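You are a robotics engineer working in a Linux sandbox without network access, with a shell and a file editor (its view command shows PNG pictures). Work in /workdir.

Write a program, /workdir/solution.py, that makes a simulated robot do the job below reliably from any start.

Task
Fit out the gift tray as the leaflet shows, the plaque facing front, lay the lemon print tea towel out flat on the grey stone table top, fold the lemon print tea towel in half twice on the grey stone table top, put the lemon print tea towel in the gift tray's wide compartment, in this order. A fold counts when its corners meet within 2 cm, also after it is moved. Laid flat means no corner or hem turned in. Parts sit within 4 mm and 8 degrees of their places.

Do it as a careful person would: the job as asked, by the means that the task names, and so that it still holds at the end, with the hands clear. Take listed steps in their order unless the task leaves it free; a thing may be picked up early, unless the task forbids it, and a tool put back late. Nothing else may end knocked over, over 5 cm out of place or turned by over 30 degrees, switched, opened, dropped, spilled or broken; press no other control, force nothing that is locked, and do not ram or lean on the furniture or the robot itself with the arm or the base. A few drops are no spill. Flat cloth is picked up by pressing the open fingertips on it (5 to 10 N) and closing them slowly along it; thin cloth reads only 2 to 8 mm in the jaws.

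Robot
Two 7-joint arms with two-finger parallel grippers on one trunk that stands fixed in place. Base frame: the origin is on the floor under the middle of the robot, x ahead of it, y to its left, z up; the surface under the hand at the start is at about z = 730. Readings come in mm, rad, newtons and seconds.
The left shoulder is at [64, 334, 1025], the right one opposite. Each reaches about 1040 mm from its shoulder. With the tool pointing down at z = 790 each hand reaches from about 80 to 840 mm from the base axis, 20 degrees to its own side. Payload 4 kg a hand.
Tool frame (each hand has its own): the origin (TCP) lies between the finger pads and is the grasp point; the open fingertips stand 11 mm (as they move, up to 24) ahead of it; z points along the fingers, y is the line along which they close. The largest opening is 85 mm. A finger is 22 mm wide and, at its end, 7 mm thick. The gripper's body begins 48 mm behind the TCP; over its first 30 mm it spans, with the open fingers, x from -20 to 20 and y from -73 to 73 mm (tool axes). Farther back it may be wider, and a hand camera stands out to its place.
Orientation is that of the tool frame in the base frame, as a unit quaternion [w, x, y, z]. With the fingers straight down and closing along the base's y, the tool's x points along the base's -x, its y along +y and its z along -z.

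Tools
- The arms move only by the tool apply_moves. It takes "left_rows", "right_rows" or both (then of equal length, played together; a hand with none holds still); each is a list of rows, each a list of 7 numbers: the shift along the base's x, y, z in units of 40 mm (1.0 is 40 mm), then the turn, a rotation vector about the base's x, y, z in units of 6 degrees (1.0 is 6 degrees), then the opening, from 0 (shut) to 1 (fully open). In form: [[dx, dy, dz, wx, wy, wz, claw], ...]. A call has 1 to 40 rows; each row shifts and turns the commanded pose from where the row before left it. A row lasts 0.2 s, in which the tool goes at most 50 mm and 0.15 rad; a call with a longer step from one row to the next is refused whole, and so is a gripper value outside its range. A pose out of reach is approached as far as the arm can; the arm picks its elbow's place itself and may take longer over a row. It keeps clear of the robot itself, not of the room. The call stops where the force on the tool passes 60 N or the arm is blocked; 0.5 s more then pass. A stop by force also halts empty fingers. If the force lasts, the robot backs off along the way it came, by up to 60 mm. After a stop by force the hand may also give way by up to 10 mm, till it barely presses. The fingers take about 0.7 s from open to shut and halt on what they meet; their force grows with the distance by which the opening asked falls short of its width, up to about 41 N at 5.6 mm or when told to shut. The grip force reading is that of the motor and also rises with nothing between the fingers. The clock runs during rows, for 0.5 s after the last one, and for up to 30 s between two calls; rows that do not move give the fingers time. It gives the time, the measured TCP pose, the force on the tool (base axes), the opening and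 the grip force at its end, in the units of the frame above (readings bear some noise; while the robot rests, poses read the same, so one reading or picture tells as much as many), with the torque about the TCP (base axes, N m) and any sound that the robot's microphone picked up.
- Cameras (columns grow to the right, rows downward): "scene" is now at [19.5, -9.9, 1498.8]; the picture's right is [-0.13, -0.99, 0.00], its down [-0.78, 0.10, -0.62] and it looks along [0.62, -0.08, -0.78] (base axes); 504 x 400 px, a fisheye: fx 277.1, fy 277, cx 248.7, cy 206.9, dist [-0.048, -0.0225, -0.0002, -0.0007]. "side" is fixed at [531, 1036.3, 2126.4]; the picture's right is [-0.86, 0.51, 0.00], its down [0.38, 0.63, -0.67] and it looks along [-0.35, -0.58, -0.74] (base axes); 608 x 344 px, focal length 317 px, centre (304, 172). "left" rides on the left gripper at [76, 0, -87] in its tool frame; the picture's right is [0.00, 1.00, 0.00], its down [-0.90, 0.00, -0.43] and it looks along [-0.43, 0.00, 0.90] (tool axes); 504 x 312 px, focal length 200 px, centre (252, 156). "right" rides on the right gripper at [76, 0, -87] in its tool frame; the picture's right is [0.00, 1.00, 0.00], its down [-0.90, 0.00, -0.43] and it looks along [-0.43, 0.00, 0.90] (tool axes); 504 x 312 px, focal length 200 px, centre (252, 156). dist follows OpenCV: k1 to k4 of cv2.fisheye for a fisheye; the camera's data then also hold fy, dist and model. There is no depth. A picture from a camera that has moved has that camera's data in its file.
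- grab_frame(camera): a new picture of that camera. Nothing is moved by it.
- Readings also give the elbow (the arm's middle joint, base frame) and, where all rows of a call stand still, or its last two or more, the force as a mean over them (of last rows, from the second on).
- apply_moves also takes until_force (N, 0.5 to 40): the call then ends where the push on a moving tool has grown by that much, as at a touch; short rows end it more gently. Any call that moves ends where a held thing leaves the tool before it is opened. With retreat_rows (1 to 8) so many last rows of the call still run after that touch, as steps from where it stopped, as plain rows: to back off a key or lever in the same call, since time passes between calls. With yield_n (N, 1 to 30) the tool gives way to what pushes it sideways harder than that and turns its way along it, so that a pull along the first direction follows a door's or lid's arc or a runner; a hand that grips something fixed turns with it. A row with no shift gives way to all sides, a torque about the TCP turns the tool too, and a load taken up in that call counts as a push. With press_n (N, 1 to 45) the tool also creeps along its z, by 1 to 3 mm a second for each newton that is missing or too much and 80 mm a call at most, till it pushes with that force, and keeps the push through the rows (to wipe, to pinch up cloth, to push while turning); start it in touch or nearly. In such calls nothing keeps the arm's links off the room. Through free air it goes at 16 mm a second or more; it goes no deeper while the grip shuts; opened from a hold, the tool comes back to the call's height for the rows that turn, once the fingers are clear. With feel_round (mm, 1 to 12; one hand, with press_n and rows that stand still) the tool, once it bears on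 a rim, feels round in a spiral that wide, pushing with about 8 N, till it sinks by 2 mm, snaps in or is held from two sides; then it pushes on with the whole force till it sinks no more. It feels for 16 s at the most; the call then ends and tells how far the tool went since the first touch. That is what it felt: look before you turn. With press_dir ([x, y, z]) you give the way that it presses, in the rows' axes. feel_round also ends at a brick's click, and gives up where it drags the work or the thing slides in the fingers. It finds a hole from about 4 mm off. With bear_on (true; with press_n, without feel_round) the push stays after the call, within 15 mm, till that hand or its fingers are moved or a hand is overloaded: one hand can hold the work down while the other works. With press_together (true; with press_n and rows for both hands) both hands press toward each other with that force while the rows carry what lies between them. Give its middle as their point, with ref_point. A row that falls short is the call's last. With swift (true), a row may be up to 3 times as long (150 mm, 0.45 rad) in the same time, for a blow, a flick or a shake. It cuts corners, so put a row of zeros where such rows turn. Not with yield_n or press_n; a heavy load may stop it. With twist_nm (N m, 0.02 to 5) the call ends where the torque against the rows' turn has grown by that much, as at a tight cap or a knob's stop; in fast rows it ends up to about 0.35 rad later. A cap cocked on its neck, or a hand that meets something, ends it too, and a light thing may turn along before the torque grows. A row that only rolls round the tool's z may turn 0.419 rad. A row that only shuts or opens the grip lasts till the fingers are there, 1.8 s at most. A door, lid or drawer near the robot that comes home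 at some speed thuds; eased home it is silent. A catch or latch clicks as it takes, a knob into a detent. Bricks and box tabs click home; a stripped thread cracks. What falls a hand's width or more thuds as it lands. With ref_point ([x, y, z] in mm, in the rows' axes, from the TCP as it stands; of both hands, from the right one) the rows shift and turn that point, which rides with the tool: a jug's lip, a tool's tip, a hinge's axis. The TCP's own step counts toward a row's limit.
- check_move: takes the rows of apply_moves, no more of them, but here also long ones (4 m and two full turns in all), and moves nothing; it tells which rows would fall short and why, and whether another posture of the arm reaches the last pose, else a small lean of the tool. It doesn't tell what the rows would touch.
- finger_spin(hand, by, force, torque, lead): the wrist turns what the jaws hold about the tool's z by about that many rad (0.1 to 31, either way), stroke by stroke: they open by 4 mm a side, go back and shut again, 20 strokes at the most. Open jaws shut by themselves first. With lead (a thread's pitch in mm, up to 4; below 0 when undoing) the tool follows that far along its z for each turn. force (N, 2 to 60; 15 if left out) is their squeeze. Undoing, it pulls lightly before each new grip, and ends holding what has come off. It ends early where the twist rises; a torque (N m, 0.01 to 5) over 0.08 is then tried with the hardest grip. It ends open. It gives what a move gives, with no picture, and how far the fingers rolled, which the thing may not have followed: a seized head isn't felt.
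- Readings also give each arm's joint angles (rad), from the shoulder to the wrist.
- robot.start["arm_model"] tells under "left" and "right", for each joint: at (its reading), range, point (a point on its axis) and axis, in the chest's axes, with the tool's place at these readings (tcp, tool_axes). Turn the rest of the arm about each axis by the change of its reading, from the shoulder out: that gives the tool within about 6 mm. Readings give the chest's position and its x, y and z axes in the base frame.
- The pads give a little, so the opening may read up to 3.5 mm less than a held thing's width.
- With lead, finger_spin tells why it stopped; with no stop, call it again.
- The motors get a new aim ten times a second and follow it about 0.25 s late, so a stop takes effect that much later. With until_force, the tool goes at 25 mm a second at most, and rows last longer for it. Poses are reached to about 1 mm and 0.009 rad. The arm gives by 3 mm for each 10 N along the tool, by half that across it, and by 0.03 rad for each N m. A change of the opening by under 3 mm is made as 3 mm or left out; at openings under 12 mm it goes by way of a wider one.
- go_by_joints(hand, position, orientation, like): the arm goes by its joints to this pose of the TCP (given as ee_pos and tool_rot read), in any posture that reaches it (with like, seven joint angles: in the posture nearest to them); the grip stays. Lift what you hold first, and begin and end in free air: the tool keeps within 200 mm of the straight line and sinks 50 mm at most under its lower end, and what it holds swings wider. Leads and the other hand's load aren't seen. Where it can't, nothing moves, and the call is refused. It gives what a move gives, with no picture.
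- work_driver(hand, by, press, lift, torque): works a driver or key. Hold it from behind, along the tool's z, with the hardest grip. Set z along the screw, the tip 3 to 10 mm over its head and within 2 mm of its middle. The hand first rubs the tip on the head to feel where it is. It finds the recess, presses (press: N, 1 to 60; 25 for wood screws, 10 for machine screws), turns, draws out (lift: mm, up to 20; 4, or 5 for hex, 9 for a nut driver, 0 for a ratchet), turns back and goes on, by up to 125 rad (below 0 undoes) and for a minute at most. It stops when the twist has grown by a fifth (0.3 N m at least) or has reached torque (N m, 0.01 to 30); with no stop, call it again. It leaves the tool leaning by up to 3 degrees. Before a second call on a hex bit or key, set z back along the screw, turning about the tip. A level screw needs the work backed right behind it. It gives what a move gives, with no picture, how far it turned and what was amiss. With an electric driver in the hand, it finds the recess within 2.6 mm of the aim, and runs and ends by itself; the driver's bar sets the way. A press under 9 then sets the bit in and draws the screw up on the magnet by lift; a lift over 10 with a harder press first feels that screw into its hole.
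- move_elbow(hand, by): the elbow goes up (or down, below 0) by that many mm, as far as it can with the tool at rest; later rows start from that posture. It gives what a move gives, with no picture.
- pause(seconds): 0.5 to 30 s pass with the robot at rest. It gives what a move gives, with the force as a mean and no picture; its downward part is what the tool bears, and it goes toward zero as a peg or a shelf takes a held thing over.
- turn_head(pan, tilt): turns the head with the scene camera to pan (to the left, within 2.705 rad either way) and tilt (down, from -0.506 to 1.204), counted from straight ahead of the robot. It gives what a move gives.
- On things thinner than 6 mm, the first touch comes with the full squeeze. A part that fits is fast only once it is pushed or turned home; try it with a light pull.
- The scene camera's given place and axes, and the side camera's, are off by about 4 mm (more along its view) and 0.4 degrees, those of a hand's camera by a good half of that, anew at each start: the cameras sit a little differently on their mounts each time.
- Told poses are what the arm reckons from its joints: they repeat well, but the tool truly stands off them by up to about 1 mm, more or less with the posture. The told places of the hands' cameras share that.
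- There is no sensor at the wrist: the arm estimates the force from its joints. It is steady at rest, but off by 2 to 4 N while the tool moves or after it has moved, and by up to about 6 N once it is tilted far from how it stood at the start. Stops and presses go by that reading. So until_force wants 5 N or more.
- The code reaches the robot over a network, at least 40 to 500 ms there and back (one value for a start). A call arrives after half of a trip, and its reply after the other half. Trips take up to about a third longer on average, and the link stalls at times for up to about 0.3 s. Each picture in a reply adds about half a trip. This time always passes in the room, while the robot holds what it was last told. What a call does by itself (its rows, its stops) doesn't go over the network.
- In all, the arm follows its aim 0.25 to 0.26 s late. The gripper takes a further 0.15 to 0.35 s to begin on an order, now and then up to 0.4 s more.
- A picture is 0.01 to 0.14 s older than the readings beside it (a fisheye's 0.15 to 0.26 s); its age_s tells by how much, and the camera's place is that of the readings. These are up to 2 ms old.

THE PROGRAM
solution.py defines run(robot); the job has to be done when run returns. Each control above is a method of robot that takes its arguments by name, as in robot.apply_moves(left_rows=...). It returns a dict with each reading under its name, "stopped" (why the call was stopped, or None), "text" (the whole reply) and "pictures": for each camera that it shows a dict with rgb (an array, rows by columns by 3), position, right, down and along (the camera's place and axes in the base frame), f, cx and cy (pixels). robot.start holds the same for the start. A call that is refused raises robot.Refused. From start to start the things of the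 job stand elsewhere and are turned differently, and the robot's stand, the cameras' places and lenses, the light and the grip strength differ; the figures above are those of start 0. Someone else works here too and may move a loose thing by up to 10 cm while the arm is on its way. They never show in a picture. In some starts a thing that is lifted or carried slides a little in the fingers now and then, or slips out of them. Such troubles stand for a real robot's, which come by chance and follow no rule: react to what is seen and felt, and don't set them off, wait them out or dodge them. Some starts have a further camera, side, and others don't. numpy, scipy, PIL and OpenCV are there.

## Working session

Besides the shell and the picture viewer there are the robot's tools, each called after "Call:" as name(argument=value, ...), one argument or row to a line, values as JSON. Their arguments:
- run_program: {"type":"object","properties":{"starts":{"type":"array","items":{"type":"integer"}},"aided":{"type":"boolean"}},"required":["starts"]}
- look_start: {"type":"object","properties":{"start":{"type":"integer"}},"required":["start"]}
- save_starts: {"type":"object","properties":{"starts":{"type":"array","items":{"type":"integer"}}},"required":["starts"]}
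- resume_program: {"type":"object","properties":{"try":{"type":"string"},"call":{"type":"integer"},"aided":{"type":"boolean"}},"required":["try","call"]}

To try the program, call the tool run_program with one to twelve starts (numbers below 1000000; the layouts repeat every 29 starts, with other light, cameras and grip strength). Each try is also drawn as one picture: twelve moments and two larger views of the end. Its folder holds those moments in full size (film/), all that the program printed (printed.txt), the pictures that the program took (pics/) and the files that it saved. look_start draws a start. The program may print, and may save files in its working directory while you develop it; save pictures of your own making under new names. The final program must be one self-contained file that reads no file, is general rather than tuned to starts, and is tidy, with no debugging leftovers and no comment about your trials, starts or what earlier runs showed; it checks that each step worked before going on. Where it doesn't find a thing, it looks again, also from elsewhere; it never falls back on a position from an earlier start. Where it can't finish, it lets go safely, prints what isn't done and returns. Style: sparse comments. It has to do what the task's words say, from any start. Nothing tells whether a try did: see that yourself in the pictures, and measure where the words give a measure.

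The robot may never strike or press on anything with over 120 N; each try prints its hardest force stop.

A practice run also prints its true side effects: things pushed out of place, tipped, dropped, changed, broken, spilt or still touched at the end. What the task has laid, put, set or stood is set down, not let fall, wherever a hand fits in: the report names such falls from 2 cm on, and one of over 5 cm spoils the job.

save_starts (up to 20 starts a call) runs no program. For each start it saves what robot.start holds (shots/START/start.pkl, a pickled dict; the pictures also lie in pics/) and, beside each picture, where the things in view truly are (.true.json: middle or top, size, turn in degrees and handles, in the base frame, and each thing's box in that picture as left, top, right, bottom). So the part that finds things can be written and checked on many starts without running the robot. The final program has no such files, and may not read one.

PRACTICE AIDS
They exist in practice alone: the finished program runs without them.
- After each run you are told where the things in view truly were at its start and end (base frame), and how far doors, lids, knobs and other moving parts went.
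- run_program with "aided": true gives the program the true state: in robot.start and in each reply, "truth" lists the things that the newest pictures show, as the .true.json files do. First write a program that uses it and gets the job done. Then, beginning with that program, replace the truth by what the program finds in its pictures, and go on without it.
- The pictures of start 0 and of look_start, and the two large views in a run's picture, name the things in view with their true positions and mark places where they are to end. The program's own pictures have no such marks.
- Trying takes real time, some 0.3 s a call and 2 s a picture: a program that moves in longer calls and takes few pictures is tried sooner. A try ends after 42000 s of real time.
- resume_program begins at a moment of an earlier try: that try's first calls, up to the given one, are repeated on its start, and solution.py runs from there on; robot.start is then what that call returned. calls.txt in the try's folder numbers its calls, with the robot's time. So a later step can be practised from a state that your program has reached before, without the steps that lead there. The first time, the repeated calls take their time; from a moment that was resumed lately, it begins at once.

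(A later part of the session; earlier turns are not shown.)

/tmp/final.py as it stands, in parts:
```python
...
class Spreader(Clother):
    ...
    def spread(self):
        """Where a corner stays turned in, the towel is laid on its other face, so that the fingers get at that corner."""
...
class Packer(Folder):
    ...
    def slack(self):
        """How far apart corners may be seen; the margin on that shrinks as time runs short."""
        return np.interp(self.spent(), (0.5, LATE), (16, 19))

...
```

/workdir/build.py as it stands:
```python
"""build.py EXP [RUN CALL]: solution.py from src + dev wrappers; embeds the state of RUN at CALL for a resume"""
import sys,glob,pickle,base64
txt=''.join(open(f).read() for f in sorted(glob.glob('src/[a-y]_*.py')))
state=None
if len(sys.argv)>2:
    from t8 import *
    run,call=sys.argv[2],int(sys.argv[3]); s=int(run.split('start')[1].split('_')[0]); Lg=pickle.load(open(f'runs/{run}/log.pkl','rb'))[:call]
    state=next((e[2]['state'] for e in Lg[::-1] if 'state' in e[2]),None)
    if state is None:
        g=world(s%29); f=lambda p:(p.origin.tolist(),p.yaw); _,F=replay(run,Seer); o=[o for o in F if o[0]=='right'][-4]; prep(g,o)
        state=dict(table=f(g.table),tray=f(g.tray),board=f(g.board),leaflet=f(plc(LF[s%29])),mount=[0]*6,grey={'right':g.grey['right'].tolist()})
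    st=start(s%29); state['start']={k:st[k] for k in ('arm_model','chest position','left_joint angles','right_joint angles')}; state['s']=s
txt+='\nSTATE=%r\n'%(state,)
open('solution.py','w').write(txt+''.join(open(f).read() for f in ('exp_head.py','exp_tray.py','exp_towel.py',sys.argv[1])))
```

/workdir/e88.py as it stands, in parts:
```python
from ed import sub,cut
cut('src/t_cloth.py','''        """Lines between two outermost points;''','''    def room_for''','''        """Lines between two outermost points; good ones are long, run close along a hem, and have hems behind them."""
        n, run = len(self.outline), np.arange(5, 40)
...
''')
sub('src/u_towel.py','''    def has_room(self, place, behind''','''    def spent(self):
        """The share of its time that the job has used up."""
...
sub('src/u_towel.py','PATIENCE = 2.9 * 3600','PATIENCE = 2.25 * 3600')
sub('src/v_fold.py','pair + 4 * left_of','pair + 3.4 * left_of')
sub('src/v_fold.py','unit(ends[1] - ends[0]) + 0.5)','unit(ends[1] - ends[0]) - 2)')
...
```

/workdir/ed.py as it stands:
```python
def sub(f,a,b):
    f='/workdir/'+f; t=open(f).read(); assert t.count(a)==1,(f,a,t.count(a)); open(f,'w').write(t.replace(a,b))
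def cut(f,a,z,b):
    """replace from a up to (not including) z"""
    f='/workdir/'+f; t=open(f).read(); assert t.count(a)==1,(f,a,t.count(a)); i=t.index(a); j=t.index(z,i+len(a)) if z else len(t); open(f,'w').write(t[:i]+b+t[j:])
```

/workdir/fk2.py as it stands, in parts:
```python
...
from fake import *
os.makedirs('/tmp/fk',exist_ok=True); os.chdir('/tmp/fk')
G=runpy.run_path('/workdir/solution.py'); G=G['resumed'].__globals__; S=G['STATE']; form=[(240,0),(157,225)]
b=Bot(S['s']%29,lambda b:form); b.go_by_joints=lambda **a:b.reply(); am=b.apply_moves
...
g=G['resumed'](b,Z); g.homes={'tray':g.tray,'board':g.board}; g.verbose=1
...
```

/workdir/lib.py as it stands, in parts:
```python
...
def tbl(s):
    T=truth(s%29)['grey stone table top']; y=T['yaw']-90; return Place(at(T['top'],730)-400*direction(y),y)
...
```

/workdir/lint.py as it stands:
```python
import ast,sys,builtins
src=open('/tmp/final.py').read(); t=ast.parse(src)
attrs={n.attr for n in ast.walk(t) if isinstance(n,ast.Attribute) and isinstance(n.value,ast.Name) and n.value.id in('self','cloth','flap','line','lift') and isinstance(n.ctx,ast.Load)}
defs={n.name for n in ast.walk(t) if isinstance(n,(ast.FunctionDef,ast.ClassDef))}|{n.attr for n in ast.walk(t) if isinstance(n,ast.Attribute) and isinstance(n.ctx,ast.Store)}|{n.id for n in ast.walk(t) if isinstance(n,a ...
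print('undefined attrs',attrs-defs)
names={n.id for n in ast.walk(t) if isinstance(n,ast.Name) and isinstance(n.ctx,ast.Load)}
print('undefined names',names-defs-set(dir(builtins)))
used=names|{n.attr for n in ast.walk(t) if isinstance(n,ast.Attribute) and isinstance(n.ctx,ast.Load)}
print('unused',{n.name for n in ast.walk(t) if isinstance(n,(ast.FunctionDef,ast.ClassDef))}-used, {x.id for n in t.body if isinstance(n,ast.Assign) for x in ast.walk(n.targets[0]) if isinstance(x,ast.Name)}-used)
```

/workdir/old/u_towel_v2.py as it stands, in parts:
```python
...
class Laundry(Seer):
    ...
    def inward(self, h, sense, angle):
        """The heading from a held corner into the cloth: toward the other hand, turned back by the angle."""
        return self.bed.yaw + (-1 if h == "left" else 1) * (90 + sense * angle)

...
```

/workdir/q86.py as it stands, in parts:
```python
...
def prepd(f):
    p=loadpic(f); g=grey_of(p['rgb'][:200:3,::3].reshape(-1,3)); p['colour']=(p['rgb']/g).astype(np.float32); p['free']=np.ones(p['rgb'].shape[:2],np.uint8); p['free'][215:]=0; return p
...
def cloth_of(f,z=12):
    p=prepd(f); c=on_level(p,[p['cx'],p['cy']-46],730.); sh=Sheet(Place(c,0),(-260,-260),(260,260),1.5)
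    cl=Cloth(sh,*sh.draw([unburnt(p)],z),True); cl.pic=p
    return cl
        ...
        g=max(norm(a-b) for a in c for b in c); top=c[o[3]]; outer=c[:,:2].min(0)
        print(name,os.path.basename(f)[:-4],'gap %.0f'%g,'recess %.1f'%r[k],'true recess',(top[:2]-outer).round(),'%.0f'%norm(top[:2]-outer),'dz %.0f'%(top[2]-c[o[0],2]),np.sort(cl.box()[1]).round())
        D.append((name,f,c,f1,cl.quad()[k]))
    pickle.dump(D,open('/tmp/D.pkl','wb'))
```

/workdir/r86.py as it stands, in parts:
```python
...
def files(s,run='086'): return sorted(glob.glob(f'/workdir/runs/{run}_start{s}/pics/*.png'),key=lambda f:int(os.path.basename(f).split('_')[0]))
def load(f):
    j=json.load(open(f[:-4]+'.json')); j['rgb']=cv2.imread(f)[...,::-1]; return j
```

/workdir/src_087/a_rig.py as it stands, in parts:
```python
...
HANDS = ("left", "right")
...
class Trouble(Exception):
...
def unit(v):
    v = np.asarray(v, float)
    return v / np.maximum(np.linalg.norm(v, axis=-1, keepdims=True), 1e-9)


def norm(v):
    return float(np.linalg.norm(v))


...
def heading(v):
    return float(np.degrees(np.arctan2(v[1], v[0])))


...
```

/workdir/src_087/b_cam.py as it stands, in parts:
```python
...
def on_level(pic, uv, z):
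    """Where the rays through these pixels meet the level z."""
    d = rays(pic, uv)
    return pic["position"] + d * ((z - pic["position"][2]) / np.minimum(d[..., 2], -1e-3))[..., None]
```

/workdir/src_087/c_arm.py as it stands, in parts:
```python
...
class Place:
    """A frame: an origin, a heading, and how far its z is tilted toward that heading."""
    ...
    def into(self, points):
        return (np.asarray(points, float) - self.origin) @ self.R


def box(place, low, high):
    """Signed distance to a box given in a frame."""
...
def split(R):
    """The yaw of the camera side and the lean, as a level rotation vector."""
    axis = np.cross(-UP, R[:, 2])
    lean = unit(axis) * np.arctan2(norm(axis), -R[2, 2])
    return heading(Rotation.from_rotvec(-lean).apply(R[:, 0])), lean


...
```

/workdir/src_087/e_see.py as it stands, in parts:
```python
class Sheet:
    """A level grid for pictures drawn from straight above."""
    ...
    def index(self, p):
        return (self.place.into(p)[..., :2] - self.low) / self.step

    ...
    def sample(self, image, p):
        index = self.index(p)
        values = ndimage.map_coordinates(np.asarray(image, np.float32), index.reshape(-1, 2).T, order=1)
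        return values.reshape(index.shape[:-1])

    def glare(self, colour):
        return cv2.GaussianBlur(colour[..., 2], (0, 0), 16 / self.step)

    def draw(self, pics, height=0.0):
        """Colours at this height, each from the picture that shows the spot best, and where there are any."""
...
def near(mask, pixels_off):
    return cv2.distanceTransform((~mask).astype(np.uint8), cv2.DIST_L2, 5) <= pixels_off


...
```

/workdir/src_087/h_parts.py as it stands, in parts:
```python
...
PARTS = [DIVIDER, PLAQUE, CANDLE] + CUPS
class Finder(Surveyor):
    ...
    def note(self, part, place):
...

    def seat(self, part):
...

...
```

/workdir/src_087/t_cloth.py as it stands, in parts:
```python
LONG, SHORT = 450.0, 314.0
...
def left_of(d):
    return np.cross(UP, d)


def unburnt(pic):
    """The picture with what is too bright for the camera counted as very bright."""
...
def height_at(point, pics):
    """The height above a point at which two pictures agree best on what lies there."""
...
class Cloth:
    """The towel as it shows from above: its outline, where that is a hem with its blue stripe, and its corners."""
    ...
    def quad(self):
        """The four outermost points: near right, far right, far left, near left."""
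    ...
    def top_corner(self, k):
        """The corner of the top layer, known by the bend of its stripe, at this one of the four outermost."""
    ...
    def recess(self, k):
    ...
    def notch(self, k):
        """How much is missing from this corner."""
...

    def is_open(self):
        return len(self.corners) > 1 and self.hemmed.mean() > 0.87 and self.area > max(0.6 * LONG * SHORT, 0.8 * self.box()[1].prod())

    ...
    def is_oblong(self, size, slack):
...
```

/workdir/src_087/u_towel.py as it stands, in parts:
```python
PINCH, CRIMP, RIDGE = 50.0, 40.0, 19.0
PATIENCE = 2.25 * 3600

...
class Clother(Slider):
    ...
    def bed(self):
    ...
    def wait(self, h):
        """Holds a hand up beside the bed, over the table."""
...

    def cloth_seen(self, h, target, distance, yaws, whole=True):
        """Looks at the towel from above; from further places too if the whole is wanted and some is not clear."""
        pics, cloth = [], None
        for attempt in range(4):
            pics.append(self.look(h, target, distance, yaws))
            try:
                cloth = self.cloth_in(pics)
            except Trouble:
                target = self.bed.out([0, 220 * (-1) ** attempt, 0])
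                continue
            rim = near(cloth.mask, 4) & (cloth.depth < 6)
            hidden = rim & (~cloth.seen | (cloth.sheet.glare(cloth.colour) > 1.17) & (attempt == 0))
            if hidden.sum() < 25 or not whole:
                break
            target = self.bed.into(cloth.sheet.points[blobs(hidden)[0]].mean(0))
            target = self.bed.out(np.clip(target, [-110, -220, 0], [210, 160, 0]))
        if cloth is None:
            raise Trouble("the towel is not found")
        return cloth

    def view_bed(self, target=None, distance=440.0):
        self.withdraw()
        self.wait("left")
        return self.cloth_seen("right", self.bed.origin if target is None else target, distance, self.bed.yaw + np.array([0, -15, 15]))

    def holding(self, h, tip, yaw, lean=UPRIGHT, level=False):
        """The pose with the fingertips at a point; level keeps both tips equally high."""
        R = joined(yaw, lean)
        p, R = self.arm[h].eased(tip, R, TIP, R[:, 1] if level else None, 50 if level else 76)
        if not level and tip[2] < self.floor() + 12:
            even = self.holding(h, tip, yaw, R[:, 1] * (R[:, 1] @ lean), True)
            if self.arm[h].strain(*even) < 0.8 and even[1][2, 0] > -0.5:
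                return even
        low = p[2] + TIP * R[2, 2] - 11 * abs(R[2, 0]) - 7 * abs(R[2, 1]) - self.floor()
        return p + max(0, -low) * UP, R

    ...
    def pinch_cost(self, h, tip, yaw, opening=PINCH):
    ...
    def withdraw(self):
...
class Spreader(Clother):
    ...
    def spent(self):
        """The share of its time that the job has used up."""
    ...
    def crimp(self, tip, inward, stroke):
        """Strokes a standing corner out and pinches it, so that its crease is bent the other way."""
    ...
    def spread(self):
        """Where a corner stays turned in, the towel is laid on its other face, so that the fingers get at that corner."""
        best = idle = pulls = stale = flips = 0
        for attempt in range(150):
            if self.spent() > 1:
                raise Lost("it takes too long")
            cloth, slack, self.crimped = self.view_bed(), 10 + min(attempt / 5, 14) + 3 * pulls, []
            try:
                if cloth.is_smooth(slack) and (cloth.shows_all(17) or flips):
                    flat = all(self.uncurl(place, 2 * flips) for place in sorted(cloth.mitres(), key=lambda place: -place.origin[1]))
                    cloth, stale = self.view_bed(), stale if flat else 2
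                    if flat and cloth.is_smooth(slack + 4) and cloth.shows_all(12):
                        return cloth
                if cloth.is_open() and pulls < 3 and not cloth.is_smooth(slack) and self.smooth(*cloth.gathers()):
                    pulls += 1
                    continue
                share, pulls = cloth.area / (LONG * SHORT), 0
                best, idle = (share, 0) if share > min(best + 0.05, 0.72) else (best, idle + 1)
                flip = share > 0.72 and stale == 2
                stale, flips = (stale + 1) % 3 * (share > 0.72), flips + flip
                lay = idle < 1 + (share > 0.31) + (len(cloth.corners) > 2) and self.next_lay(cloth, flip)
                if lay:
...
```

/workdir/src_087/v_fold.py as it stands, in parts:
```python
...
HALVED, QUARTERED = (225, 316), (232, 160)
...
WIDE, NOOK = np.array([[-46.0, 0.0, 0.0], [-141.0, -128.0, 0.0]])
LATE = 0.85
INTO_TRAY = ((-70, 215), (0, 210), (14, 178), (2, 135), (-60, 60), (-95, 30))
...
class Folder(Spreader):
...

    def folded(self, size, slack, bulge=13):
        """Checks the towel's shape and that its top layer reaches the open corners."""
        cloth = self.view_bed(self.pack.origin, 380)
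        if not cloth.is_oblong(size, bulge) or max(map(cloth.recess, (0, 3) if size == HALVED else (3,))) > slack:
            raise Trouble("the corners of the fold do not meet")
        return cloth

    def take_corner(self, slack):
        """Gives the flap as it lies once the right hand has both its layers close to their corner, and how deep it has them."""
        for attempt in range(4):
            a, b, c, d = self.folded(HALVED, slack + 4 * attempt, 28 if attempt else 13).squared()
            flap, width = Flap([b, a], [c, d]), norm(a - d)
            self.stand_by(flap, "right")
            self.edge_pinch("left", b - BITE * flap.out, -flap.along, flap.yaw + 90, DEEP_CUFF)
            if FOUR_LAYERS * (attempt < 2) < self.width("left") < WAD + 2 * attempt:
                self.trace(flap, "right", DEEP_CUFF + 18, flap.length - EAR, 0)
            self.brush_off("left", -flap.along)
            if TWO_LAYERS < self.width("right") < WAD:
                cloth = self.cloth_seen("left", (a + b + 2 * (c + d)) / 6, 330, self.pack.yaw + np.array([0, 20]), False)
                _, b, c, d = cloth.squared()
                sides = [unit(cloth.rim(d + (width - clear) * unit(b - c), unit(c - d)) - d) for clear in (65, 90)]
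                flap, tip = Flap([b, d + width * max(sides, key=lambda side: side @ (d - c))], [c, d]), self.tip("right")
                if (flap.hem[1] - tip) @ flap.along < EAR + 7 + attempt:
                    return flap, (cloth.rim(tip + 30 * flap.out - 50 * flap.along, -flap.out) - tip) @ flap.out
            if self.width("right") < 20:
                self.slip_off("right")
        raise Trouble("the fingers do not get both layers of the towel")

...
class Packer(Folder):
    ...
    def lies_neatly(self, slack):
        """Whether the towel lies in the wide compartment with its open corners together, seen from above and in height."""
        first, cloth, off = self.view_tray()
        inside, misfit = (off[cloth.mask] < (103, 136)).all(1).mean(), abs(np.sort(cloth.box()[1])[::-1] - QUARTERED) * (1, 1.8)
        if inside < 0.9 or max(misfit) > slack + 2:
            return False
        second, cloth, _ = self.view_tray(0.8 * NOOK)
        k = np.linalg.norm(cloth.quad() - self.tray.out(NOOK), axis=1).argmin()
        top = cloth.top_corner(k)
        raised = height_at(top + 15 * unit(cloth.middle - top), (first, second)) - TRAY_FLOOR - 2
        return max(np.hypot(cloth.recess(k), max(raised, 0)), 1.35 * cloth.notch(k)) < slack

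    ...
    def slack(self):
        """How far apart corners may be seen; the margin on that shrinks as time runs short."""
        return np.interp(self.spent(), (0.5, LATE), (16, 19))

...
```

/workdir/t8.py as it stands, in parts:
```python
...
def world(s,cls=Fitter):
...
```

View /tmp/m.png

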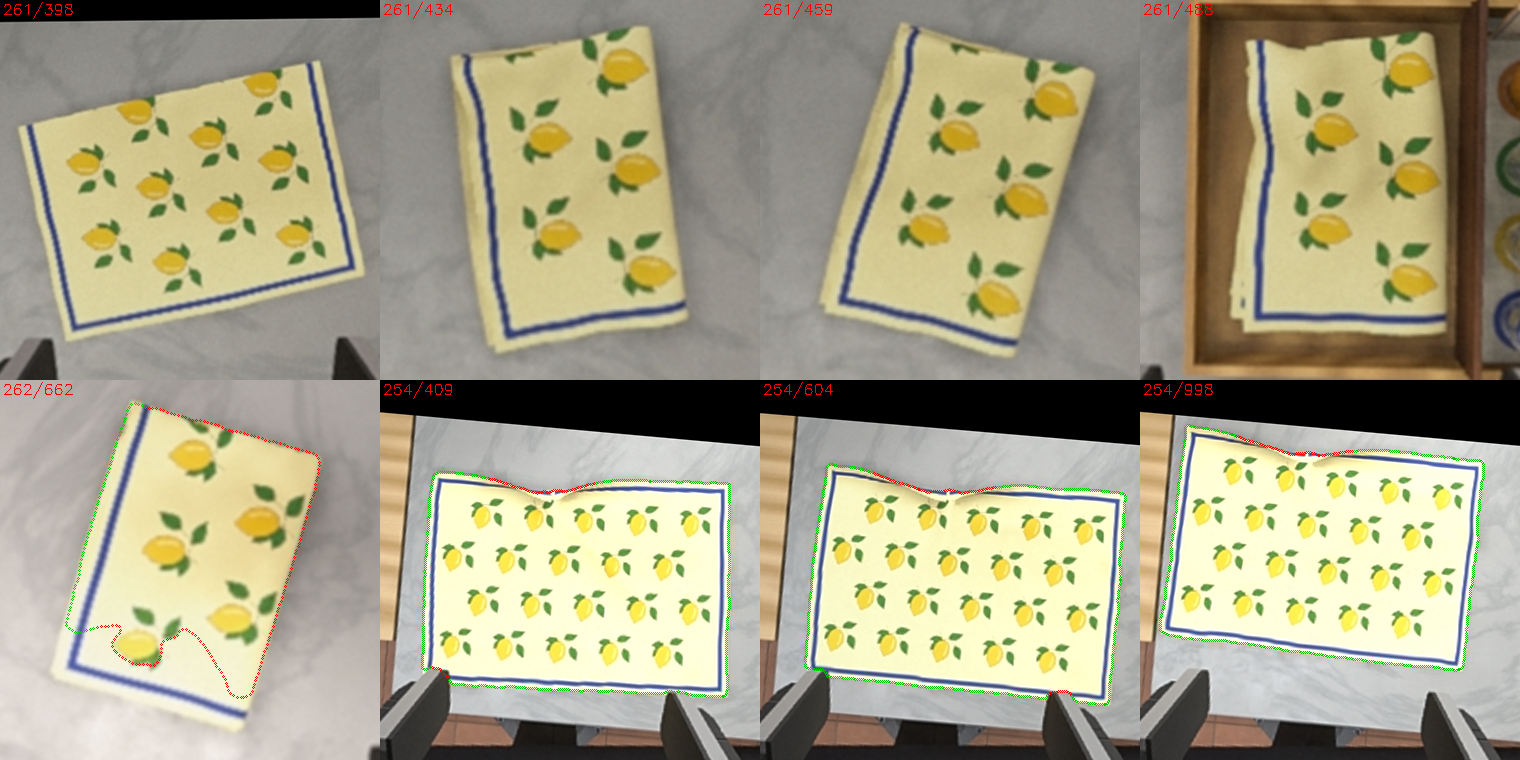

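```bash
cd /workdir && cat > h87.py <<'EOF'
from q86 import *
E={253:((434,-470,-14),[[296,-541,743],[290,-530,742],[291,-536,738],[292,-543,737]]),256:((420,-796,-89),[[303,-689,743],[316,-677,747],[321,-669,744],[319,-668,743]]),
258:((397,-835,-87),[[280,-722,742],[279,-736,748],[281,-724,737],[279,-723,739]]),259:((491,-524,-90),[[387,-416,738],[382,-420,737],[391,-403,739],[392,-406,737]]),
260:((456,-429,-105),[[402,-286,737],[400,-286,738],[401,-283,740],[390,-296,742]]),261:((461,-774,174),[[594,-687,739],[585,-675,739],[583,-678,742],[592,-705,741]])}
C=[(n,c) for n,f,c,f1,q in pickle.load(open('/tmp/D.pkl','rb'))]+[('087_%d'%s,Place([*t[:2],730],t[2]).into(np.array(c,float))) for s,(t,c) in E.items()]
L=[]
for n,c in C:
    k=c[:,2].argmax(); o=[3-k,(3-k)^1,k^1,k]; l=c[o]; l[2:,0]-=1.5*(n[:3]!='087'); L.append(l); print(n,'x',(l[:,0]-l[0,0]).round(),'y',(l[:,1]-l[0,1]).round(),'z',l[:,2]-6)
L=np.array(L); print('median',np.median(L-L[:,:1],0).round(1))
for d in range(-2,11,2):
    M=L.copy(); M[:,2:,0]-=d; g=np.linalg.norm(M[:,:,None]-M[:,None],axis=-1).max((1,2)); r=np.linalg.norm(M[:,3,:2]-M[:,:,:2].min(1),axis=1)
    print(d,'ok',(g<20).sum(),'soft %.2f'%(1/(1+np.exp((g-20)/1.5))).mean(),'median gap %.1f'%np.median(g),'recess %.1f'%np.median(r),(r<12).sum())
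for s,n in ((247,499),(252,759),(253,688),(255,546),(256,558),(256,1393),(257,824),(258,975),(259,1251),(260,1017),(261,488)):
    F=files(s,'087'); i=F.index(f'/workdir/runs/087_start{s}/pics/{n}_right.png'); cl=cloth_of(F[i+1]); c0=on_level(cl.pic,[cl.pic['cx'],cl.pic['cy']-46],730.); k=np.linalg.norm(cl.quad()-c0,axis=1).argmin()
    try: t=cl.top_corner(k); print(s,n,'recess %.1f notch %.1f h %d'%(cl.recess(k),cl.notch(k),height_at(t+15*unit(cl.middle-t),[cl.pic,prepd(F[i])])-6),np.sort(cloth_of(F[i]).box()[1]).round())
    except Trouble: print(s,n,'astray')
p=prepd('runs/087_start262/pics/662_right.png'); c=on_level(p,[p['cx'],p['cy']-46],730.); sh=Sheet(Place(c,0),(-260,-300),(260,300),1.5); cl=Cloth(sh,*sh.draw([unburnt(p)],3),True)
rim=near(cl.mask,4)&(cl.depth<6); print(np.percentile(sh.glare(cl.colour)[rim],[10,50,80,90,99]))
EOF
python3 h87.py; grep -n "class Sheet" -A48 src/e_see.py | cut -d- -f2-; grep -n "def prepared" -A16 src/e_see.py
```

```text
086_240 x [  0. -17. -21.  -2.] y [ 0. 17. 23. 10.] z [7. 1. 4. 9.]
086_241 x [ 0. -1. -4. 17.] y [ 0.  0.  3. -5.] z [ 1.  3.  5. 12.]
086_242 x [ 0. -3. -0. 11.] y [ 0. -2.  3.  4.] z [3. 5. 6. 8.]
086_243 x [ 0. -5. -7.  1.] y [0. 1. 5. 6.] z [ 1.  2.  4. 12.]
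086_244 x [ 0.  2. -6. 13.] y [0. 2. 6. 3.] z [ 1.  3.  6. 16.]
086_245 x [  0.  -8. -10.   3.] y [ 0.  8.  5. -9.] z [1. 1. 2. 7.]
086_246 x [  0. -10.  -9.  -3.] y [ 0.  3. 12. 15.] z [1. 1. 7. 8.]
086_248 x [  0. -10.  -7.   8.] y [  0. -21. -21. -27.] z [ 1.  2.  9. 20.]
086_250 x [ 0. -6. -5.  9.] y [ 0. -3. -6. -6.] z [1. 1. 5. 9.]
086_251 x [ 0. -3. -7.  5.] y [ 0. -2. -1. -1.] z [1. 2. 3. 5.]
082_196 x [ 0. -9. -6.  0.] y [0. 2. 1. 4.] z [1. 1. 6. 8.]
084_217 x [  0.  -8. -10.  -4.] y [0. 3. 5. 7.] z [1. 1. 6. 7.]
084_218 x [  0.  -9. -10.  -0.] y [ 0. -1.  1.  8.] z [1. 2. 4. 6.]
084_219 x [ 0. -4. -6. -0.] y [ 0. 10. 12. 13.] z [1. 2. 3. 6.]
084_224 x [  0.  -6. -10.   0.] y [0. 2. 7. 2.] z [ 1.  2.  7. 10.]
084_225 x [ 0.  0. 12. -0.] y [ 0. -7. 14.  4.] z [26.  3. 27. 28.]
084_227 x [  0. -14. -80. -70.] y [  0. -14.  17.  11.] z [11.  1.  6. 20.]
085_229 x [ 0.  0. -4.  2.] y [0. 0. 0. 1.] z [1. 3. 5. 6.]
085_231 x [  0.  -6. -12.  -2.] y [0. 3. 8. 6.] z [1. 2. 5. 6.]
085_232 x [  0. -15. -18.  -8.] y [ 0. 12. 19. 20.] z [1. 2. 5. 7.]
085_232 x [  0.  -6. -10.  -4.] y [0. 2. 3. 2.] z [ 1.  1.  3. 10.]
085_234 x [ 0. -1. -6.  8.] y [0. 0. 4. 3.] z [ 1.  4.  5. 11.]
085_235 x [ 0. -4. -8.  4.] y [0. 3. 1. 7.] z [ 4. 10. 13. 20.]
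085_236 x [  0.  -5. -12.  -4.] y [0. 3. 9. 6.] z [1. 3. 3. 6.]
085_236 x [ 0. -4. -8.  0.] y [0. 2. 8. 8.] z [1. 2. 3. 9.]
085_237 x [  0.  -1. -10.   4.] y [ 0. -2.  8. 10.] z [ 1.  3.  3. 13.]
085_238 x [ 0. -4. -0. 10.] y [ 0.  7. -7. -8.] z [ 1.  4.  1. 12.]
085_239 x [ 0. -6. -6.  2.] y [0. 3. 3. 5.] z [ 1.  2.  7. 15.]
087_253 x [ 0. -3. -5.  3.] y [ 0.  7. 12.  3.] z [1. 2. 6. 7.]
087_256 x [ 0. -1. 20.  8.] y [  0.  -2. -18.  -5.] z [ 8.  7.  7. 11.]
087_258 x [ 0. -1. -2. 12.] y [ 0. -2. -1. -3.] z [ 1.  3.  6. 12.]
087_259 x [  0.  -4. -14. -17.] y [ 0.  5. 10.  9.] z [1. 2. 1. 3.]
087_260 x [ 0.  1. -3. 13.] y [ 0. -2. -2. -9.] z [1. 2. 4. 6.]
087_261 x [  0. -10. -10.   2.] y [ 0. 11. 29.  3.] z [3. 3. 5. 6.]
median [[ 0.   0.   0. ]
 [-4.5  2.   1. ]
 [-7.2  4.7  3. ]
 [ 1.6  3.9  6.5]]
-2 ok 23 soft 0.64 median gap 17.2 recess 14.1 11
0 ok 23 soft 0.66 median gap 16.8 recess 13.7 12
2 ok 23 soft 0.66 median gap 16.3 recess 12.8 12
4 ok 24 soft 0.65 median gap 17.2 recess 12.6 13
6 ok 23 soft 0.61 median gap 18.0 recess 12.6 13
8 ok 20 soft 0.53 median gap 19.0 recess 12.6 13
10 ok 13 soft 0.43 median gap 20.8 recess 12.6 13
247 499 recess 32.1 notch 9.0 h -3 [165. 228.]
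252 759 recess 18.1 notch 6.0 h 13 [164. 232.]
253 688 recess 9.6 notch 6.7 h 6 [160. 233.]
255 546 recess 18.8 notch 11.1 h 6 [158. 236.]
256 558 recess 18.7 notch 11.1 h 9 [170. 231.]
256 1393 recess 23.0 notch 15.7 h 7 [159. 245.]
257 824 recess 15.5 notch 5.1 h 6 [161. 225.]
258 975 recess 13.2 notch 4.8 h 9 [160. 229.]
259 1251 recess 3.1 notch 4.5 h 9 [160. 162.]
260 1017 recess 19.2 notch 6.9 h 5 [161. 231.]
261 488 recess 13.0 notch 11.3 h 11 [166. 238.]
[0.78752625 0.95404959 1.08038974 1.12900561 1.16402051]
3:class Sheet:
    """A level grid for pictures drawn from straight above."""

    def __init__(self, place, low, high, step):
        self.place, self.low, self.step = place, np.array(low, float), step
        a, b = np.meshgrid(*(np.arange(low[i], high[i], step) for i in (0, 1)), indexing="ij")
        self.points = place.out(np.stack([a, b, 0 * a], -1))

    def index(self, p):
        return (self.place.into(p)[..., :2] - self.low) / self.step

    def point(self, index):
        flat = np.asarray(index, float) * self.step + self.low
        return self.place.out(np.concatenate([flat, 0 * flat[..., :1]], -1))

    def sample(self, image, p):
        index = self.index(p)
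        values = ndimage.map_coordinates(np.asarray(image, np.float32), index.reshape(-1, 2).T, order=1)
        return values.reshape(index.shape[:-1])

    def glare(self, colour):
        return cv2.GaussianBlur(colour[..., 2], (0, 0), 16 / self.step)

    def draw(self, pics, height=0.0):
        """Colours at this height, each from the picture that shows the spot best, and where there are any."""
        points = self.points + height * UP
        colour, best = np.ones(points.shape, np.float32), np.zeros(points.shape[:2])
        for pic in pics:
            uv = project(pic, points).astype(np.float32)
            line = pic["position"] - points
            far = np.linalg.norm(line, axis=-1)
            worth = cv2.remap(pic["free"], uv[..., 0], uv[..., 1], cv2.INTER_NEAREST) * (line[..., 2] / far) ** 2 / far
            seen = cv2.remap(pic["colour"], uv[..., 0], uv[..., 1], cv2.INTER_CUBIC, borderMode=cv2.BORDER_REPLICATE)
            if len(pics) > 1:
                worth /= 1 + 60 * np.maximum(self.glare(seen) - 1.08, 0)
            colour[worth > best] = seen[worth > best]
            best = np.maximum(best, worth)
        return np.maximum(colour, 0.01), best > 0


def pixels(pic):
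    rows, columns = pic["rgb"].shape[:2]
    return np.stack(np.meshgrid(np.arange(columns), np.arange(rows)), -1)


def free_of(pic, points, radii):
    """The pixels that none of these spheres cover."""
    small = rays(pic, pixels(pic)[1::3, 1::3])
    small /= np.linalg.norm(small, axis=-1, keepdims=True)
112:    def prepared(self, camera, pic):
113-        pic = dict(pic)
114-        for key in ("position", "right", "down", "along"):
115-            pic[key] = np.array(pic[key], float)
116-        points, radii = [], []
117-        for h in HANDS:
118-            (p, R), hand = self.pose(h), hand_balls(self.width(h))
119-            hand = hand[(hand[:, 2] > -90) | (h != camera)]
120-            points.append(hand[:, :3] @ R.T + p)
121-            radii.append(hand[:, 3] + (2 if h == camera else 8))
122-            if h != camera:
123-                joints = [p - HAND_LENGTH * R[:, 2], self.now[h + "_elbow"], self.arm[h].shoulder]
124-                points += [np.linspace(a, b, 12) for a, b in zip(joints, joints[1:])]
125-                radii.append(np.full(24, 58.0))
126-        pic["free"] = free_of(pic, np.vstack(points), np.concatenate(radii))
127-        spots = on_level(pic, pixels(pic)[::3, ::3], self.floor())
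128-        bare = (box(self.table, (20, -570, -5), (600, 570, 5))(spots) < 0) & (self.room(spots + UP) > 20)
```

```bash
cd /workdir && cat > e89.py <<'EOF'
from ed import sub,cut
sub('src/u_towel.py','PATIENCE = 2.25 * 3600','GLARE, FAINT_GLARE = 1.17, 1.03\nPATIENCE = 10.5 * 3600')
sub('src/u_towel.py','def cloth_seen(self, h, target, distance, yaws, whole=True):','def cloth_seen(self, h, target, distance, yaws, whole=True, glare=GLARE):')
sub('src/u_towel.py','cloth.sheet.glare(cloth.colour) > 1.17','cloth.sheet.glare(cloth.colour) > glare')
cut('src/u_towel.py','    def view_bed(','    def holding','''    def view_bed(self, target=None, distance=440.0, glare=GLARE):
        self.withdraw()
        self.wait("left")
        target = self.bed.origin if target is None else target
        return self.cloth_seen("right", target, distance, self.bed.yaw + np.array([0, -15, 15]), glare=glare)

''')
sub('src/u_towel.py','best = idle = pulls = stale = flips = 0','best = idle = pulls = stale = flips = kinked = 0')
sub('src/u_towel.py','''                if cloth.is_open() and pulls < 3''','''                kink = cloth.kink()
                kinked += bool(kink)
                if kink and kinked % 3 == 0:
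                    self.crimp(*kink, 45)
                    continue
                if cloth.is_open() and pulls < 3''')
sub('src/t_cloth.py','''    def is_open(self):''','''    def kink(self):
        """If the hem of a towel that is otherwise spread is bent in between two corners: where it belongs, and the way inward."""
        if len(self.corners) < 4 or self.area < 0.88 * LONG * SHORT:
            return None
        tips, clear = self.quad(), self.sheet.sample(near(~self.seen, 6), self.outline) < 0.5
        for a, b in zip(tips, np.roll(tips, -1, 0)):
            way = unit(b - a)
            along, depth = ((self.outline - a) @ axis for axis in (way, left_of(way)))
            bent = clear & ~self.hemmed & (abs(depth - 25) < 17) & (np.minimum(along, norm(b - a) - along) > 70)
            if bent.sum() > 12:
                return a + np.median(along[bent]) * way, left_of(way)
        return None

    def is_open(self):''')
cut('src/v_fold.py','''    def folded(''','''    def take_corner''','''    def folded(self, size, slack, bulge=13):
        """Checks the towel's shape and that its top layer reaches the open corners; in doubt, it looks past faint glare too."""
        for glare in (GLARE, FAINT_GLARE):
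            cloth = self.view_bed(self.pack.origin, 380, glare)
            with suppress(Trouble):
                if cloth.is_oblong(size, bulge) and max(map(cloth.recess, (0, 3) if size == HALVED else (3,))) < slack:
                    return cloth
        raise Trouble("the corners of the fold do not meet")

''')
sub('src/v_fold.py','1.35 * cloth.notch(k)','1.8 * cloth.notch(k)')
sub('src/v_fold.py','np.interp(self.spent(), (0.5, LATE), (16, 19))','np.interp(self.spent(), (0.1, 0.65), (16.5, 19.5))')
sub('src/v_fold.py','LATE = 0.85','LATE = 0.9')
EOF
python3 e89.py; cat > k87.py <<'EOF'
from t8 import *
from q86 import prepd,files
def merged(s,F):
    sh=Sheet(tbl(s%29),(-40,-340),(620,640),1.5); return Cloth(sh,*sh.draw([unburnt(prepd(f)) for f in F],3),True)
if sys.argv[1]=='0':
    cl=merged(262,['runs/087_start262/pics/%d_right.png'%n for n in (662,696)]); print('glare',cl.box()[1].round(),cl.is_oblong(QUARTERED,30),cl.recess(3))
for s in ((254,247,252),(255,257,262))[int(sys.argv[1])]:
    G=[]; last=-9
    for f in files(s,'087'):
        n=int(os.path.basename(f).split('_')[0])
        if n>285 and 'right' in f and json.load(open(f[:-4]+'.json'))['position'][2]>1115:
            G.append([f]) if n-last>5 else G[-1].append(f); last=n
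    out=[]; g=world(s%29,Packer); g.solids.pop('board'); spread=0
    for p in PARTS: g.note(p,g.seat(p))
    for F in G:
        try: cl=merged(s,F)
        except Trouble: continue
        k=cl.kink(); spread+=cl.area>0.88*LONG*SHORT
        if k: out.append((os.path.basename(F[0])[:-10],k[0][:2].round().tolist(),round(heading(k[1])),'%.1f'%min(g.pinch_cost(h,k[0]+31*k[1],heading(k[1])+y,CRIMP)[0] for h in HANDS for y in (90,-90))))
    print(s,len(G),spread,out,flush=True)
EOF
time (timeout 100 python3 k87.py 0 > /tmp/a.txt 2>&1 & timeout 100 python3 k87.py 1 > /tmp/b.txt 2>&1; wait); cat /tmp/a.txt /tmp/b.txt; tail -8 fk2.py
```

```text
glare [229. 161.] True 5.8731942803654835
254 52 23 [('519', [635.0, -34.0], 169, '0.0'), ('553', [637.0, -33.0], 169, '0.0'), ('585', [589.0, -43.0], 174, '-0.0'), ('604', [589.0, -44.0], 174, '-0.0'), ('694', [647.0, -19.0], 169, '0.0'), ('970', [642.0, -31.0], 172, '0.0'), ('981', [645.0, -18.0], 173, '0.0'), ('998', [645.0, -17.0], 173, '0.0'), ('1130', [273.0, -32.0], -3, '0.0')]
247 35 10 []
252 38 9 []
255 41 14 []
257 38 11 []
262 50 16 []
    def view_tray(s,*a): form[0]=b.table.into(s.tray.out([-46,0,0]))[:2]; return super().view_tray(*a)
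    def lies_neatly(s,*a): r=super().lies_neatly(*a); print("NEAT",r); return True
    def find_tray(s): pass
    def slide(s,*a): return G['Slider'].slide(s,*a)
g=G['resumed'](b,Z); g.homes={'tray':g.tray,'board':g.board}; g.verbose=1
try:
    g.pack_towel(); g.take_out(); g.loosen(g.view_bed()); g.unwind('left',0); g.wait('left'); g.wait('right'); g.grip(lib.HANDS,0); g.put_down(); g.wait('left'); g.grip('left',0); g.put_down(); g.tidy()
finally: print(''.join(l[:90].rstrip()+'\n' for l in open('out.txt') if l[:3] not in('   ',)))
real	0m20.374s
user	0m37.385s
sys	0m1.813s
```

```bash
cd /workdir && python3 build.py x_.py 085_start235 400 >/dev/null; cp solution.py /tmp/resume.py; cat src/[a-z]_*.py > /tmp/final.py; cp /tmp/final.py solution.py; python3 lint.py
sed "s#/workdir/solution.py#/tmp/resume.py#; s#return super().view_tray(\*a)#return G['Packer'].view_tray(s,*a)#" fk2.py > fk4.py
python3 - <<'EOF'
t=open('/workdir/fk4.py').read()
t=t[:t.index('try:\n    g.pack_towel')].replace("'/tmp/fk'","'/tmp/fk5'")+'''
C=G['Cloth']; n=[0]
def kink(c):
    n[0]+=1
    if n[0]>4: raise G['Lost']('stop')
    q=c.quad(); return (q[1]+q[2])/2, G['left_of'](G['unit'](q[2]-q[1]))
C.kink=kink; C.shows_all=lambda c,b:False; g.next_lay=lambda *a:None; g.loosen=lambda c:print('loosen'); g.smooth=lambda *a:False
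cr=G['Packer'].crimp; g.crimp=lambda *a:(cr(g,*a),print('crimped',g.crimped))
try: G['Packer'].spread(g)
except G['Lost'] as e: print('ended',e)
g.pack=g.bed; form[1]=(90,90)
try: G['Packer'].folded(g,G['QUARTERED'],17)
except G['Trouble'] as e: print('rejected:',e)
print([round(float((setattr(g,'began',G['time'].time()-h*3600),g.slack())[1]),1) for h in (0,2,5,7,10)])
'''
open('/workdir/fk5.py','w').write(t)
EOF
time (timeout 280 python3 fk4.py > /tmp/a.txt 2>&1 & timeout 200 python3 fk5.py > /tmp/b.txt 2>&1; wait); grep -v strain /tmp/a.txt | tail -30 | cut -c1-120; echo ----; grep -v strain /tmp/b.txt | tail
```

```text
undefined attrs set()
undefined names {'ndimage', 'np', 'product', 'minimize', 'suppress', 'Rotation', 'cv2', 'trouble', 'time', 'least_squares'}
unused set() set()
----
loosen
loosen
crimped [array([605.89259776,  13.21310615, 730.        ])]
loosen
ended stop
rejected: the corners of the fold do not meet
[16.5, 17.0, 18.6, 19.5, 19.5]
real	4m40.012s
user	4m37.198s
sys	0m8.727s
```

```bash
cd /workdir && grep -v '^   ' /tmp/fk/out.txt | cut -c1-110 | head -50; wc -l /tmp/fk/out.txt; sed -n 1,19p fk4.py | cut -c1-220
```

```text
S1r a=0.38 n=4 [172, 296, 178, 298] [1, 5, 2, 2] hem=1.00 c=3 t=12 r=1 [[-219, 228, -730], [-219, 228, -730], 
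S2r a=0.38 n=4 [172, 296, 178, 298] [1, 5, 2, 2] hem=1.00 c=19 t=51 r=2 [[-219, 228, -730], [-219, 228, -730],
S3r a=0.95 n=4 [308, 419, 311, 420] [2, 2, 3, 3] hem=1.00 c=37 t=92 r=5 [[-219, 228, -730], [-219, 228, -730],
S4r a=0.95 n=4 [308, 419, 311, 420] [2, 1, 3, 3] hem=1.00 c=48 t=108 r=6 [[-219, 228, -730], [-219, 228, -730]
S5r a=1.01 n=4 [307, 446, 311, 448] [3, 3, 2, 2] hem=1.00 c=59 t=124 r=8 [[-219, 228, -730], [-219, 228, -730]
S6r a=1.01 n=4 [307, 446, 311, 448] [3, 3, 2, 2] hem=1.00 c=76 t=159 r=10 [[-219, 228, -730], [-219, 228, -730
S7r a=0.51 n=4 [217, 313, 220, 311] [4, 2, 2, 3] hem=1.00 c=91 t=196 r=11 [[-219, 228, -730], [-219, 228, -730
FOLD1 [223,315,224,315] 1.00 4 5 gap [0,0] c=91
S8l a=0.49 n=3 c=110 t=226 r=12 [[-219, 228, -730], [-219, 228, -730], [-219, 228, -730], [-219, 228, -730]] 0
S9r a=0.26 n=4 [226, 155, 226, 158] [2, 3, 2, 3] hem=1.00 c=129 t=250 r=14 [[-219, 228, -730], [-219, 228, -73
FOLD2 [231,159,231,159] 0.99 5 gap 0 c=129
S10r a=0.27 n=4 [227, 158, 228, 157] [1, 0, 2, 1] hem=1.00 c=144 t=279 r=15 [[-219, 228, -730], [-219, 228, -7
FOLD2 [231,159,231,159] 0.99 3 gap 0 c=144
S11r a=0.27 n=4 [227, 158, 228, 157] [1, 1, 2, 1] hem=1.00 c=175 t=319 r=17 [[-219, 228, -730], [-219, 228, -7
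FOLD2 [231,159,231,159] 0.99 3 gap 0 c=175
S12r a=0.27 n=4 [227, 158, 228, 157] [1, 1, 2, 1] hem=1.00 c=206 t=360 r=18 [[-219, 228, -730], [-219, 228, -7
FOLD2 [231,159,231,159] 0.99 3 gap 0 c=206
S13r a=0.27 n=4 [227, 158, 228, 157] [1, 0, 2, 1] hem=1.00 c=237 t=400 r=19 [[-219, 228, -730], [-219, 228, -7
FOLD2 [231,159,231,159] 0.99 3 gap 0 c=237
X stow the fingers do not get all layers of the folded towel
TAKE OUT
S14r a=1.01 n=4 [307, 446, 311, 448] [3, 3, 2, 2] hem=1.00 c=311 t=525 r=22 [[-219, 228, -730], [-219, 228, -7
S15r a=1.01 n=4 [307, 446, 311, 448] [3, 3, 2, 2] hem=1.00 c=328 t=560 r=24 [[-219, 228, -730], [-219, 228, -7
S16r a=0.51 n=4 [217, 313, 220, 311] [4, 2, 2, 3] hem=1.00 c=343 t=597 r=25 [[-219, 228, -730], [-219, 228, -7
FOLD1 [223,315,224,315] 1.00 4 5 gap [0,0] c=343
S17l a=0.49 n=3 c=362 t=627 r=26 [[-219, 228, -730], [-219, 228, -730], [-219, 228, -730], [-219, 228, -730]] 
S18r a=0.26 n=4 [226, 155, 226, 158] [2, 3, 2, 3] hem=1.00 c=381 t=651 r=28 [[-219, 228, -730], [-219, 228, -7
FOLD2 [231,159,231,159] 0.99 5 gap 0 c=381
S19r a=0.27 n=4 [227, 158, 228, 157] [1, 1, 2, 1] hem=1.00 c=396 t=679 r=30 [[-219, 228, -730], [-219, 228, -7
FOLD2 [231,159,231,159] 0.99 3 gap 0 c=396
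S20r a=0.27 n=4 [227, 158, 228, 157] [1, 1, 2, 1] hem=1.00 c=427 t=720 r=31 [[-219, 228, -730], [-219, 228, -7
FOLD2 [231,159,231,159] 0.99 3 gap 0 c=427
S21r a=0.27 n=4 [227, 158, 228, 157] [1, 1, 2, 1] hem=1.00 c=458 t=760 r=32 [[-219, 228, -730], [-219, 228, -7
FOLD2 [231,159,231,159] 0.99 3 gap 0 c=458
S22r a=0.27 n=4 [227, 158, 228, 157] [1, 1, 2, 1] hem=1.00 c=489 t=801 r=33 [[-219, 228, -730], [-219, 228, -7
FOLD2 [231,159,231,159] 0.99 3 gap 0 c=489
X stow the fingers do not get all layers of the folded towel
TAKE OUT
S23r a=1.01 n=4 [307, 446, 311, 448] [3, 3, 2, 2] hem=1.00 c=563 t=926 r=36 [[-219, 228, -730], [-219, 228, -7
S24r a=1.01 n=4 [307, 446, 311, 448] [3, 3, 2, 2] hem=1.00 c=580 t=961 r=38 [[-219, 228, -730], [-219, 228, -7
S25r a=0.51 n=4 [217, 313, 220, 311] [4, 2, 2, 3] hem=1.00 c=595 t=998 r=39 [[-219, 228, -730], [-219, 228, -7
FOLD1 [223,315,224,315] 1.00 4 5 gap [0,0] c=595
S26l a=0.49 n=3 c=614 t=1028 r=41 [[-219, 228, -730], [-219, 228, -730], [-219, 228, -730], [-219, 228, -730]]
S27r a=0.26 n=4 [226, 155, 226, 158] [2, 3, 2, 3] hem=1.00 c=633 t=1052 r=43 [[-219, 228, -730], [-219, 228, -
FOLD2 [231,159,231,159] 0.99 5 gap 0 c=633
S28r a=0.27 n=4 [227, 158, 228, 157] [1, 0, 2, 1] hem=1.00 c=648 t=1080 r=44 [[-219, 228, -730], [-219, 228, -
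FOLD2 [231,159,231,159] 0.99 3 gap 0 c=648
S29r a=0.27 n=4 [227, 158, 228, 157] [1, 1, 2, 1] hem=1.00 c=679 t=1121 r=45 [[-219, 228, -730], [-219, 228, -
FOLD2 [231,159,231,159] 0.99 3 gap 0 c=679
S30r a=0.27 n=4 [227, 158, 228, 157] [1, 1, 2, 1] hem=1.00 c=710 t=1161 r=47 [[-219, 228, -730], [-219, 228, -
1212 /tmp/fk/out.txt
"""runs the towel part of solution.py (a resume build) against the kinematic stand-in"""
from fake import *
os.makedirs('/tmp/fk',exist_ok=True); os.chdir('/tmp/fk')
G=runpy.run_path('/tmp/resume.py'); G=G['resumed'].__globals__; S=G['STATE']; form=[(240,0),(157,225)]
b=Bot(S['s']%29,lambda b:form); b.go_by_joints=lambda **a:b.reply(); am=b.apply_moves
def moves(**a):
    am(**a)
    for h in lib.HANDS: b.now[h+'_gripper_width']=max(b.now[h+'_gripper_width'],4.1)
    return b.reply(stopped='touch' if a.get('until_force',99)<10 else None)
b.apply_moves=moves
G['TRUTH']['towel']=dict(name='towel',own_corners=np.zeros((4,3)),lies_open=0,top_z=0)
class Z(G['Y']):
    def view_bed(s,t=None,*a):
        form[0]=b.table.into(s.bed.origin if t is None else t)[:2]
        if t is None: form[1]=(157,225) if s.n>3 else (157,212) if s.n>1 else (90,150)
        return super().view_bed(t,*a)
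    def folded(s,size,*a): form[1]=np.array(size)/2; return super().folded(size,*a)
    def view_tray(s,*a): form[0]=b.table.into(s.tray.out([-46,0,0]))[:2]; return G['Packer'].view_tray(s,*a)
    def lies_neatly(s,*a): r=super().lies_neatly(*a); print("NEAT",r); return True
```

```bash
cd /workdir && sed -i 's/^    def find_tray(s): pass/    def find_tray(s): pass\n    def has_all(s,*a): super().has_all(*a); return True/' fk4.py && timeout 120 python3 fk4.py 2>&1 | grep -v "strain\|^S[0-9]" | tail -14 | cut -c1-110
cat src/[a-z]_*.py > solution.py; python3 -c "import solution; print(solution.PATIENCE, solution.LATE, solution.run)"; grep -n "open(\|pickle\|truth\|imwrite\|print(\|#" solution.py; grep -n "^import\|^from" solution.py; awk 'length>150' solution.py | wc -l; wc -l solution.py; diff <(cat src_087/[a-z]_*.py) solution.py
```

```text
37800.0 0.9 <function run at 0x7f123f4dd760>
992:def plaque_print():
1067:    spots, colours = plaque_print()
1914:    def is_open(self):
1937:        return self.is_open() and self.gathers()[0] < slack
2352:                if cloth.is_open() and pulls < 3 and not cloth.is_smooth(slack) and self.smooth(*cloth.gathers()):
2699:                    return print("Not done: the towel does not lie neatly in the wide compartment.")
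2722:        print(f"Not done: {'; '.join(name for name, _ in steps)} ({trouble}).")
1:import time
2:from contextlib import suppress
3:from itertools import product
5:import numpy as np
6:import cv2
7:from scipy import ndimage
8:from scipy.optimize import least_squares, minimize
9:from scipy.spatial.transform import Rotation
1
2725 solution.py
1900a1901,1913
>     def kink(self):
>         """If the hem of a towel that is otherwise spread is bent in between two corners: where it belongs, and the way inward."""
>         if len(self.corners) < 4 or self.area < 0.88 * LONG * SHORT:
>             return None
>         tips, clear = self.quad(), self.sheet.sample(near(~self.seen, 6), self.outline) < 0.5
>         for a, b in zip(tips, np.roll(tips, -1, 0)):
>             way = unit(b - a)
>             along, depth = ((self.outline - a) @ axis for axis in (way, left_of(way)))
>             bent = clear & ~self.hemmed & (abs(depth - 25) < 17) & (np.minimum(along, norm(b - a) - along) > 70)
>             if bent.sum() > 12:
>                 return a + np.median(along[bent]) * way, left_of(way)
>         return None
> 
1928c1941,1942
< PATIENCE = 2.25 * 3600
---
> GLARE, FAINT_GLARE = 1.17, 1.03
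> PATIENCE = 10.5 * 3600
1993c2007
<     def cloth_seen(self, h, target, distance, yaws, whole=True):
---
>     def cloth_seen(self, h, target, distance, yaws, whole=True, glare=GLARE):
2004c2018
<             hidden = rim & (~cloth.seen | (cloth.sheet.glare(cloth.colour) > 1.17) & (attempt == 0))
---
>             hidden = rim & (~cloth.seen | (cloth.sheet.glare(cloth.colour) > glare) & (attempt == 0))
2013c2027
<     def view_bed(self, target=None, distance=440.0):
---
>     def view_bed(self, target=None, distance=440.0, glare=GLARE):
2016c2030,2031
<         return self.cloth_seen("right", self.bed.origin if target is None else target, distance, self.bed.yaw + np.array([0, -15, 15]))
---
>         target = self.bed.origin if target is None else target
>         return self.cloth_seen("right", target, distance, self.bed.yaw + np.array([0, -15, 15]), glare=glare)
2321c2336
<         best = idle = pulls = stale = flips = 0
---
>         best = idle = pulls = stale = flips = kinked = 0
2331a2347,2351
>                 kink = cloth.kink()
>                 kinked += bool(kink)
>                 if kink and kinked % 3 == 0:
>                     self.crimp(*kink, 45)
>                     continue
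2358c2378
< LATE = 0.85
---
> LATE = 0.9
2512,2516c2532,2538
<         """Checks the towel's shape and that its top layer reaches the open corners."""
<         cloth = self.view_bed(self.pack.origin, 380)
<         if not cloth.is_oblong(size, bulge) or max(map(cloth.recess, (0, 3) if size == HALVED else (3,))) > slack:
<             raise Trouble("the corners of the fold do not meet")
<         return cloth
---
>         """Checks the towel's shape and that its top layer reaches the open corners; in doubt, it looks past faint glare too."""
>         for glare in (GLARE, FAINT_GLARE):
>             cloth = self.view_bed(self.pack.origin, 380, glare)
>             with suppress(Trouble):
>                 if cloth.is_oblong(size, bulge) and max(map(cloth.recess, (0, 3) if size == HALVED else (3,))) < slack:
>                     return cloth
>         raise Trouble("the corners of the fold do not meet")
2633c2655
<         return max(np.hypot(cloth.recess(k), max(raised, 0)), 1.35 * cloth.notch(k)) < slack
---
>         return max(np.hypot(cloth.recess(k), max(raised, 0)), 1.8 * cloth.notch(k)) < slack
2662c2684
<         return np.interp(self.spent(), (0.5, LATE), (16, 19))
---
>         return np.interp(self.spent(), (0.1, 0.65), (16.5, 19.5))
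```

```bash
cd /workdir && python3 - <<'EOF'
import numpy as np
E={253:[[296,-541,743],[290,-530,742],[291,-536,738],[292,-543,737]],256:[[303,-689,743],[316,-677,747],[321,-669,744],[319,-668,743]],258:[[280,-722,742],[279,-736,748],[281,-724,737],[279,-723,739]],259:[[387,-416,738],[382,-420,737],[391,-403,739],[392,-406,737]],260:[[402,-286,737],[400,-286,738],[401,-283,740],[390,-296,742]],261:[[594,-687,739],[585,-675,739],[583,-678,742],[592,-705,741]]}
for s,c in E.items(): c=np.array(c); print(s,np.linalg.norm(c[:,None]-c,axis=-1).max().round(1))
EOF
```

```text
253 14.1
256 26.9
258 16.4
259 19.3
260 17.1
261 30.9
```

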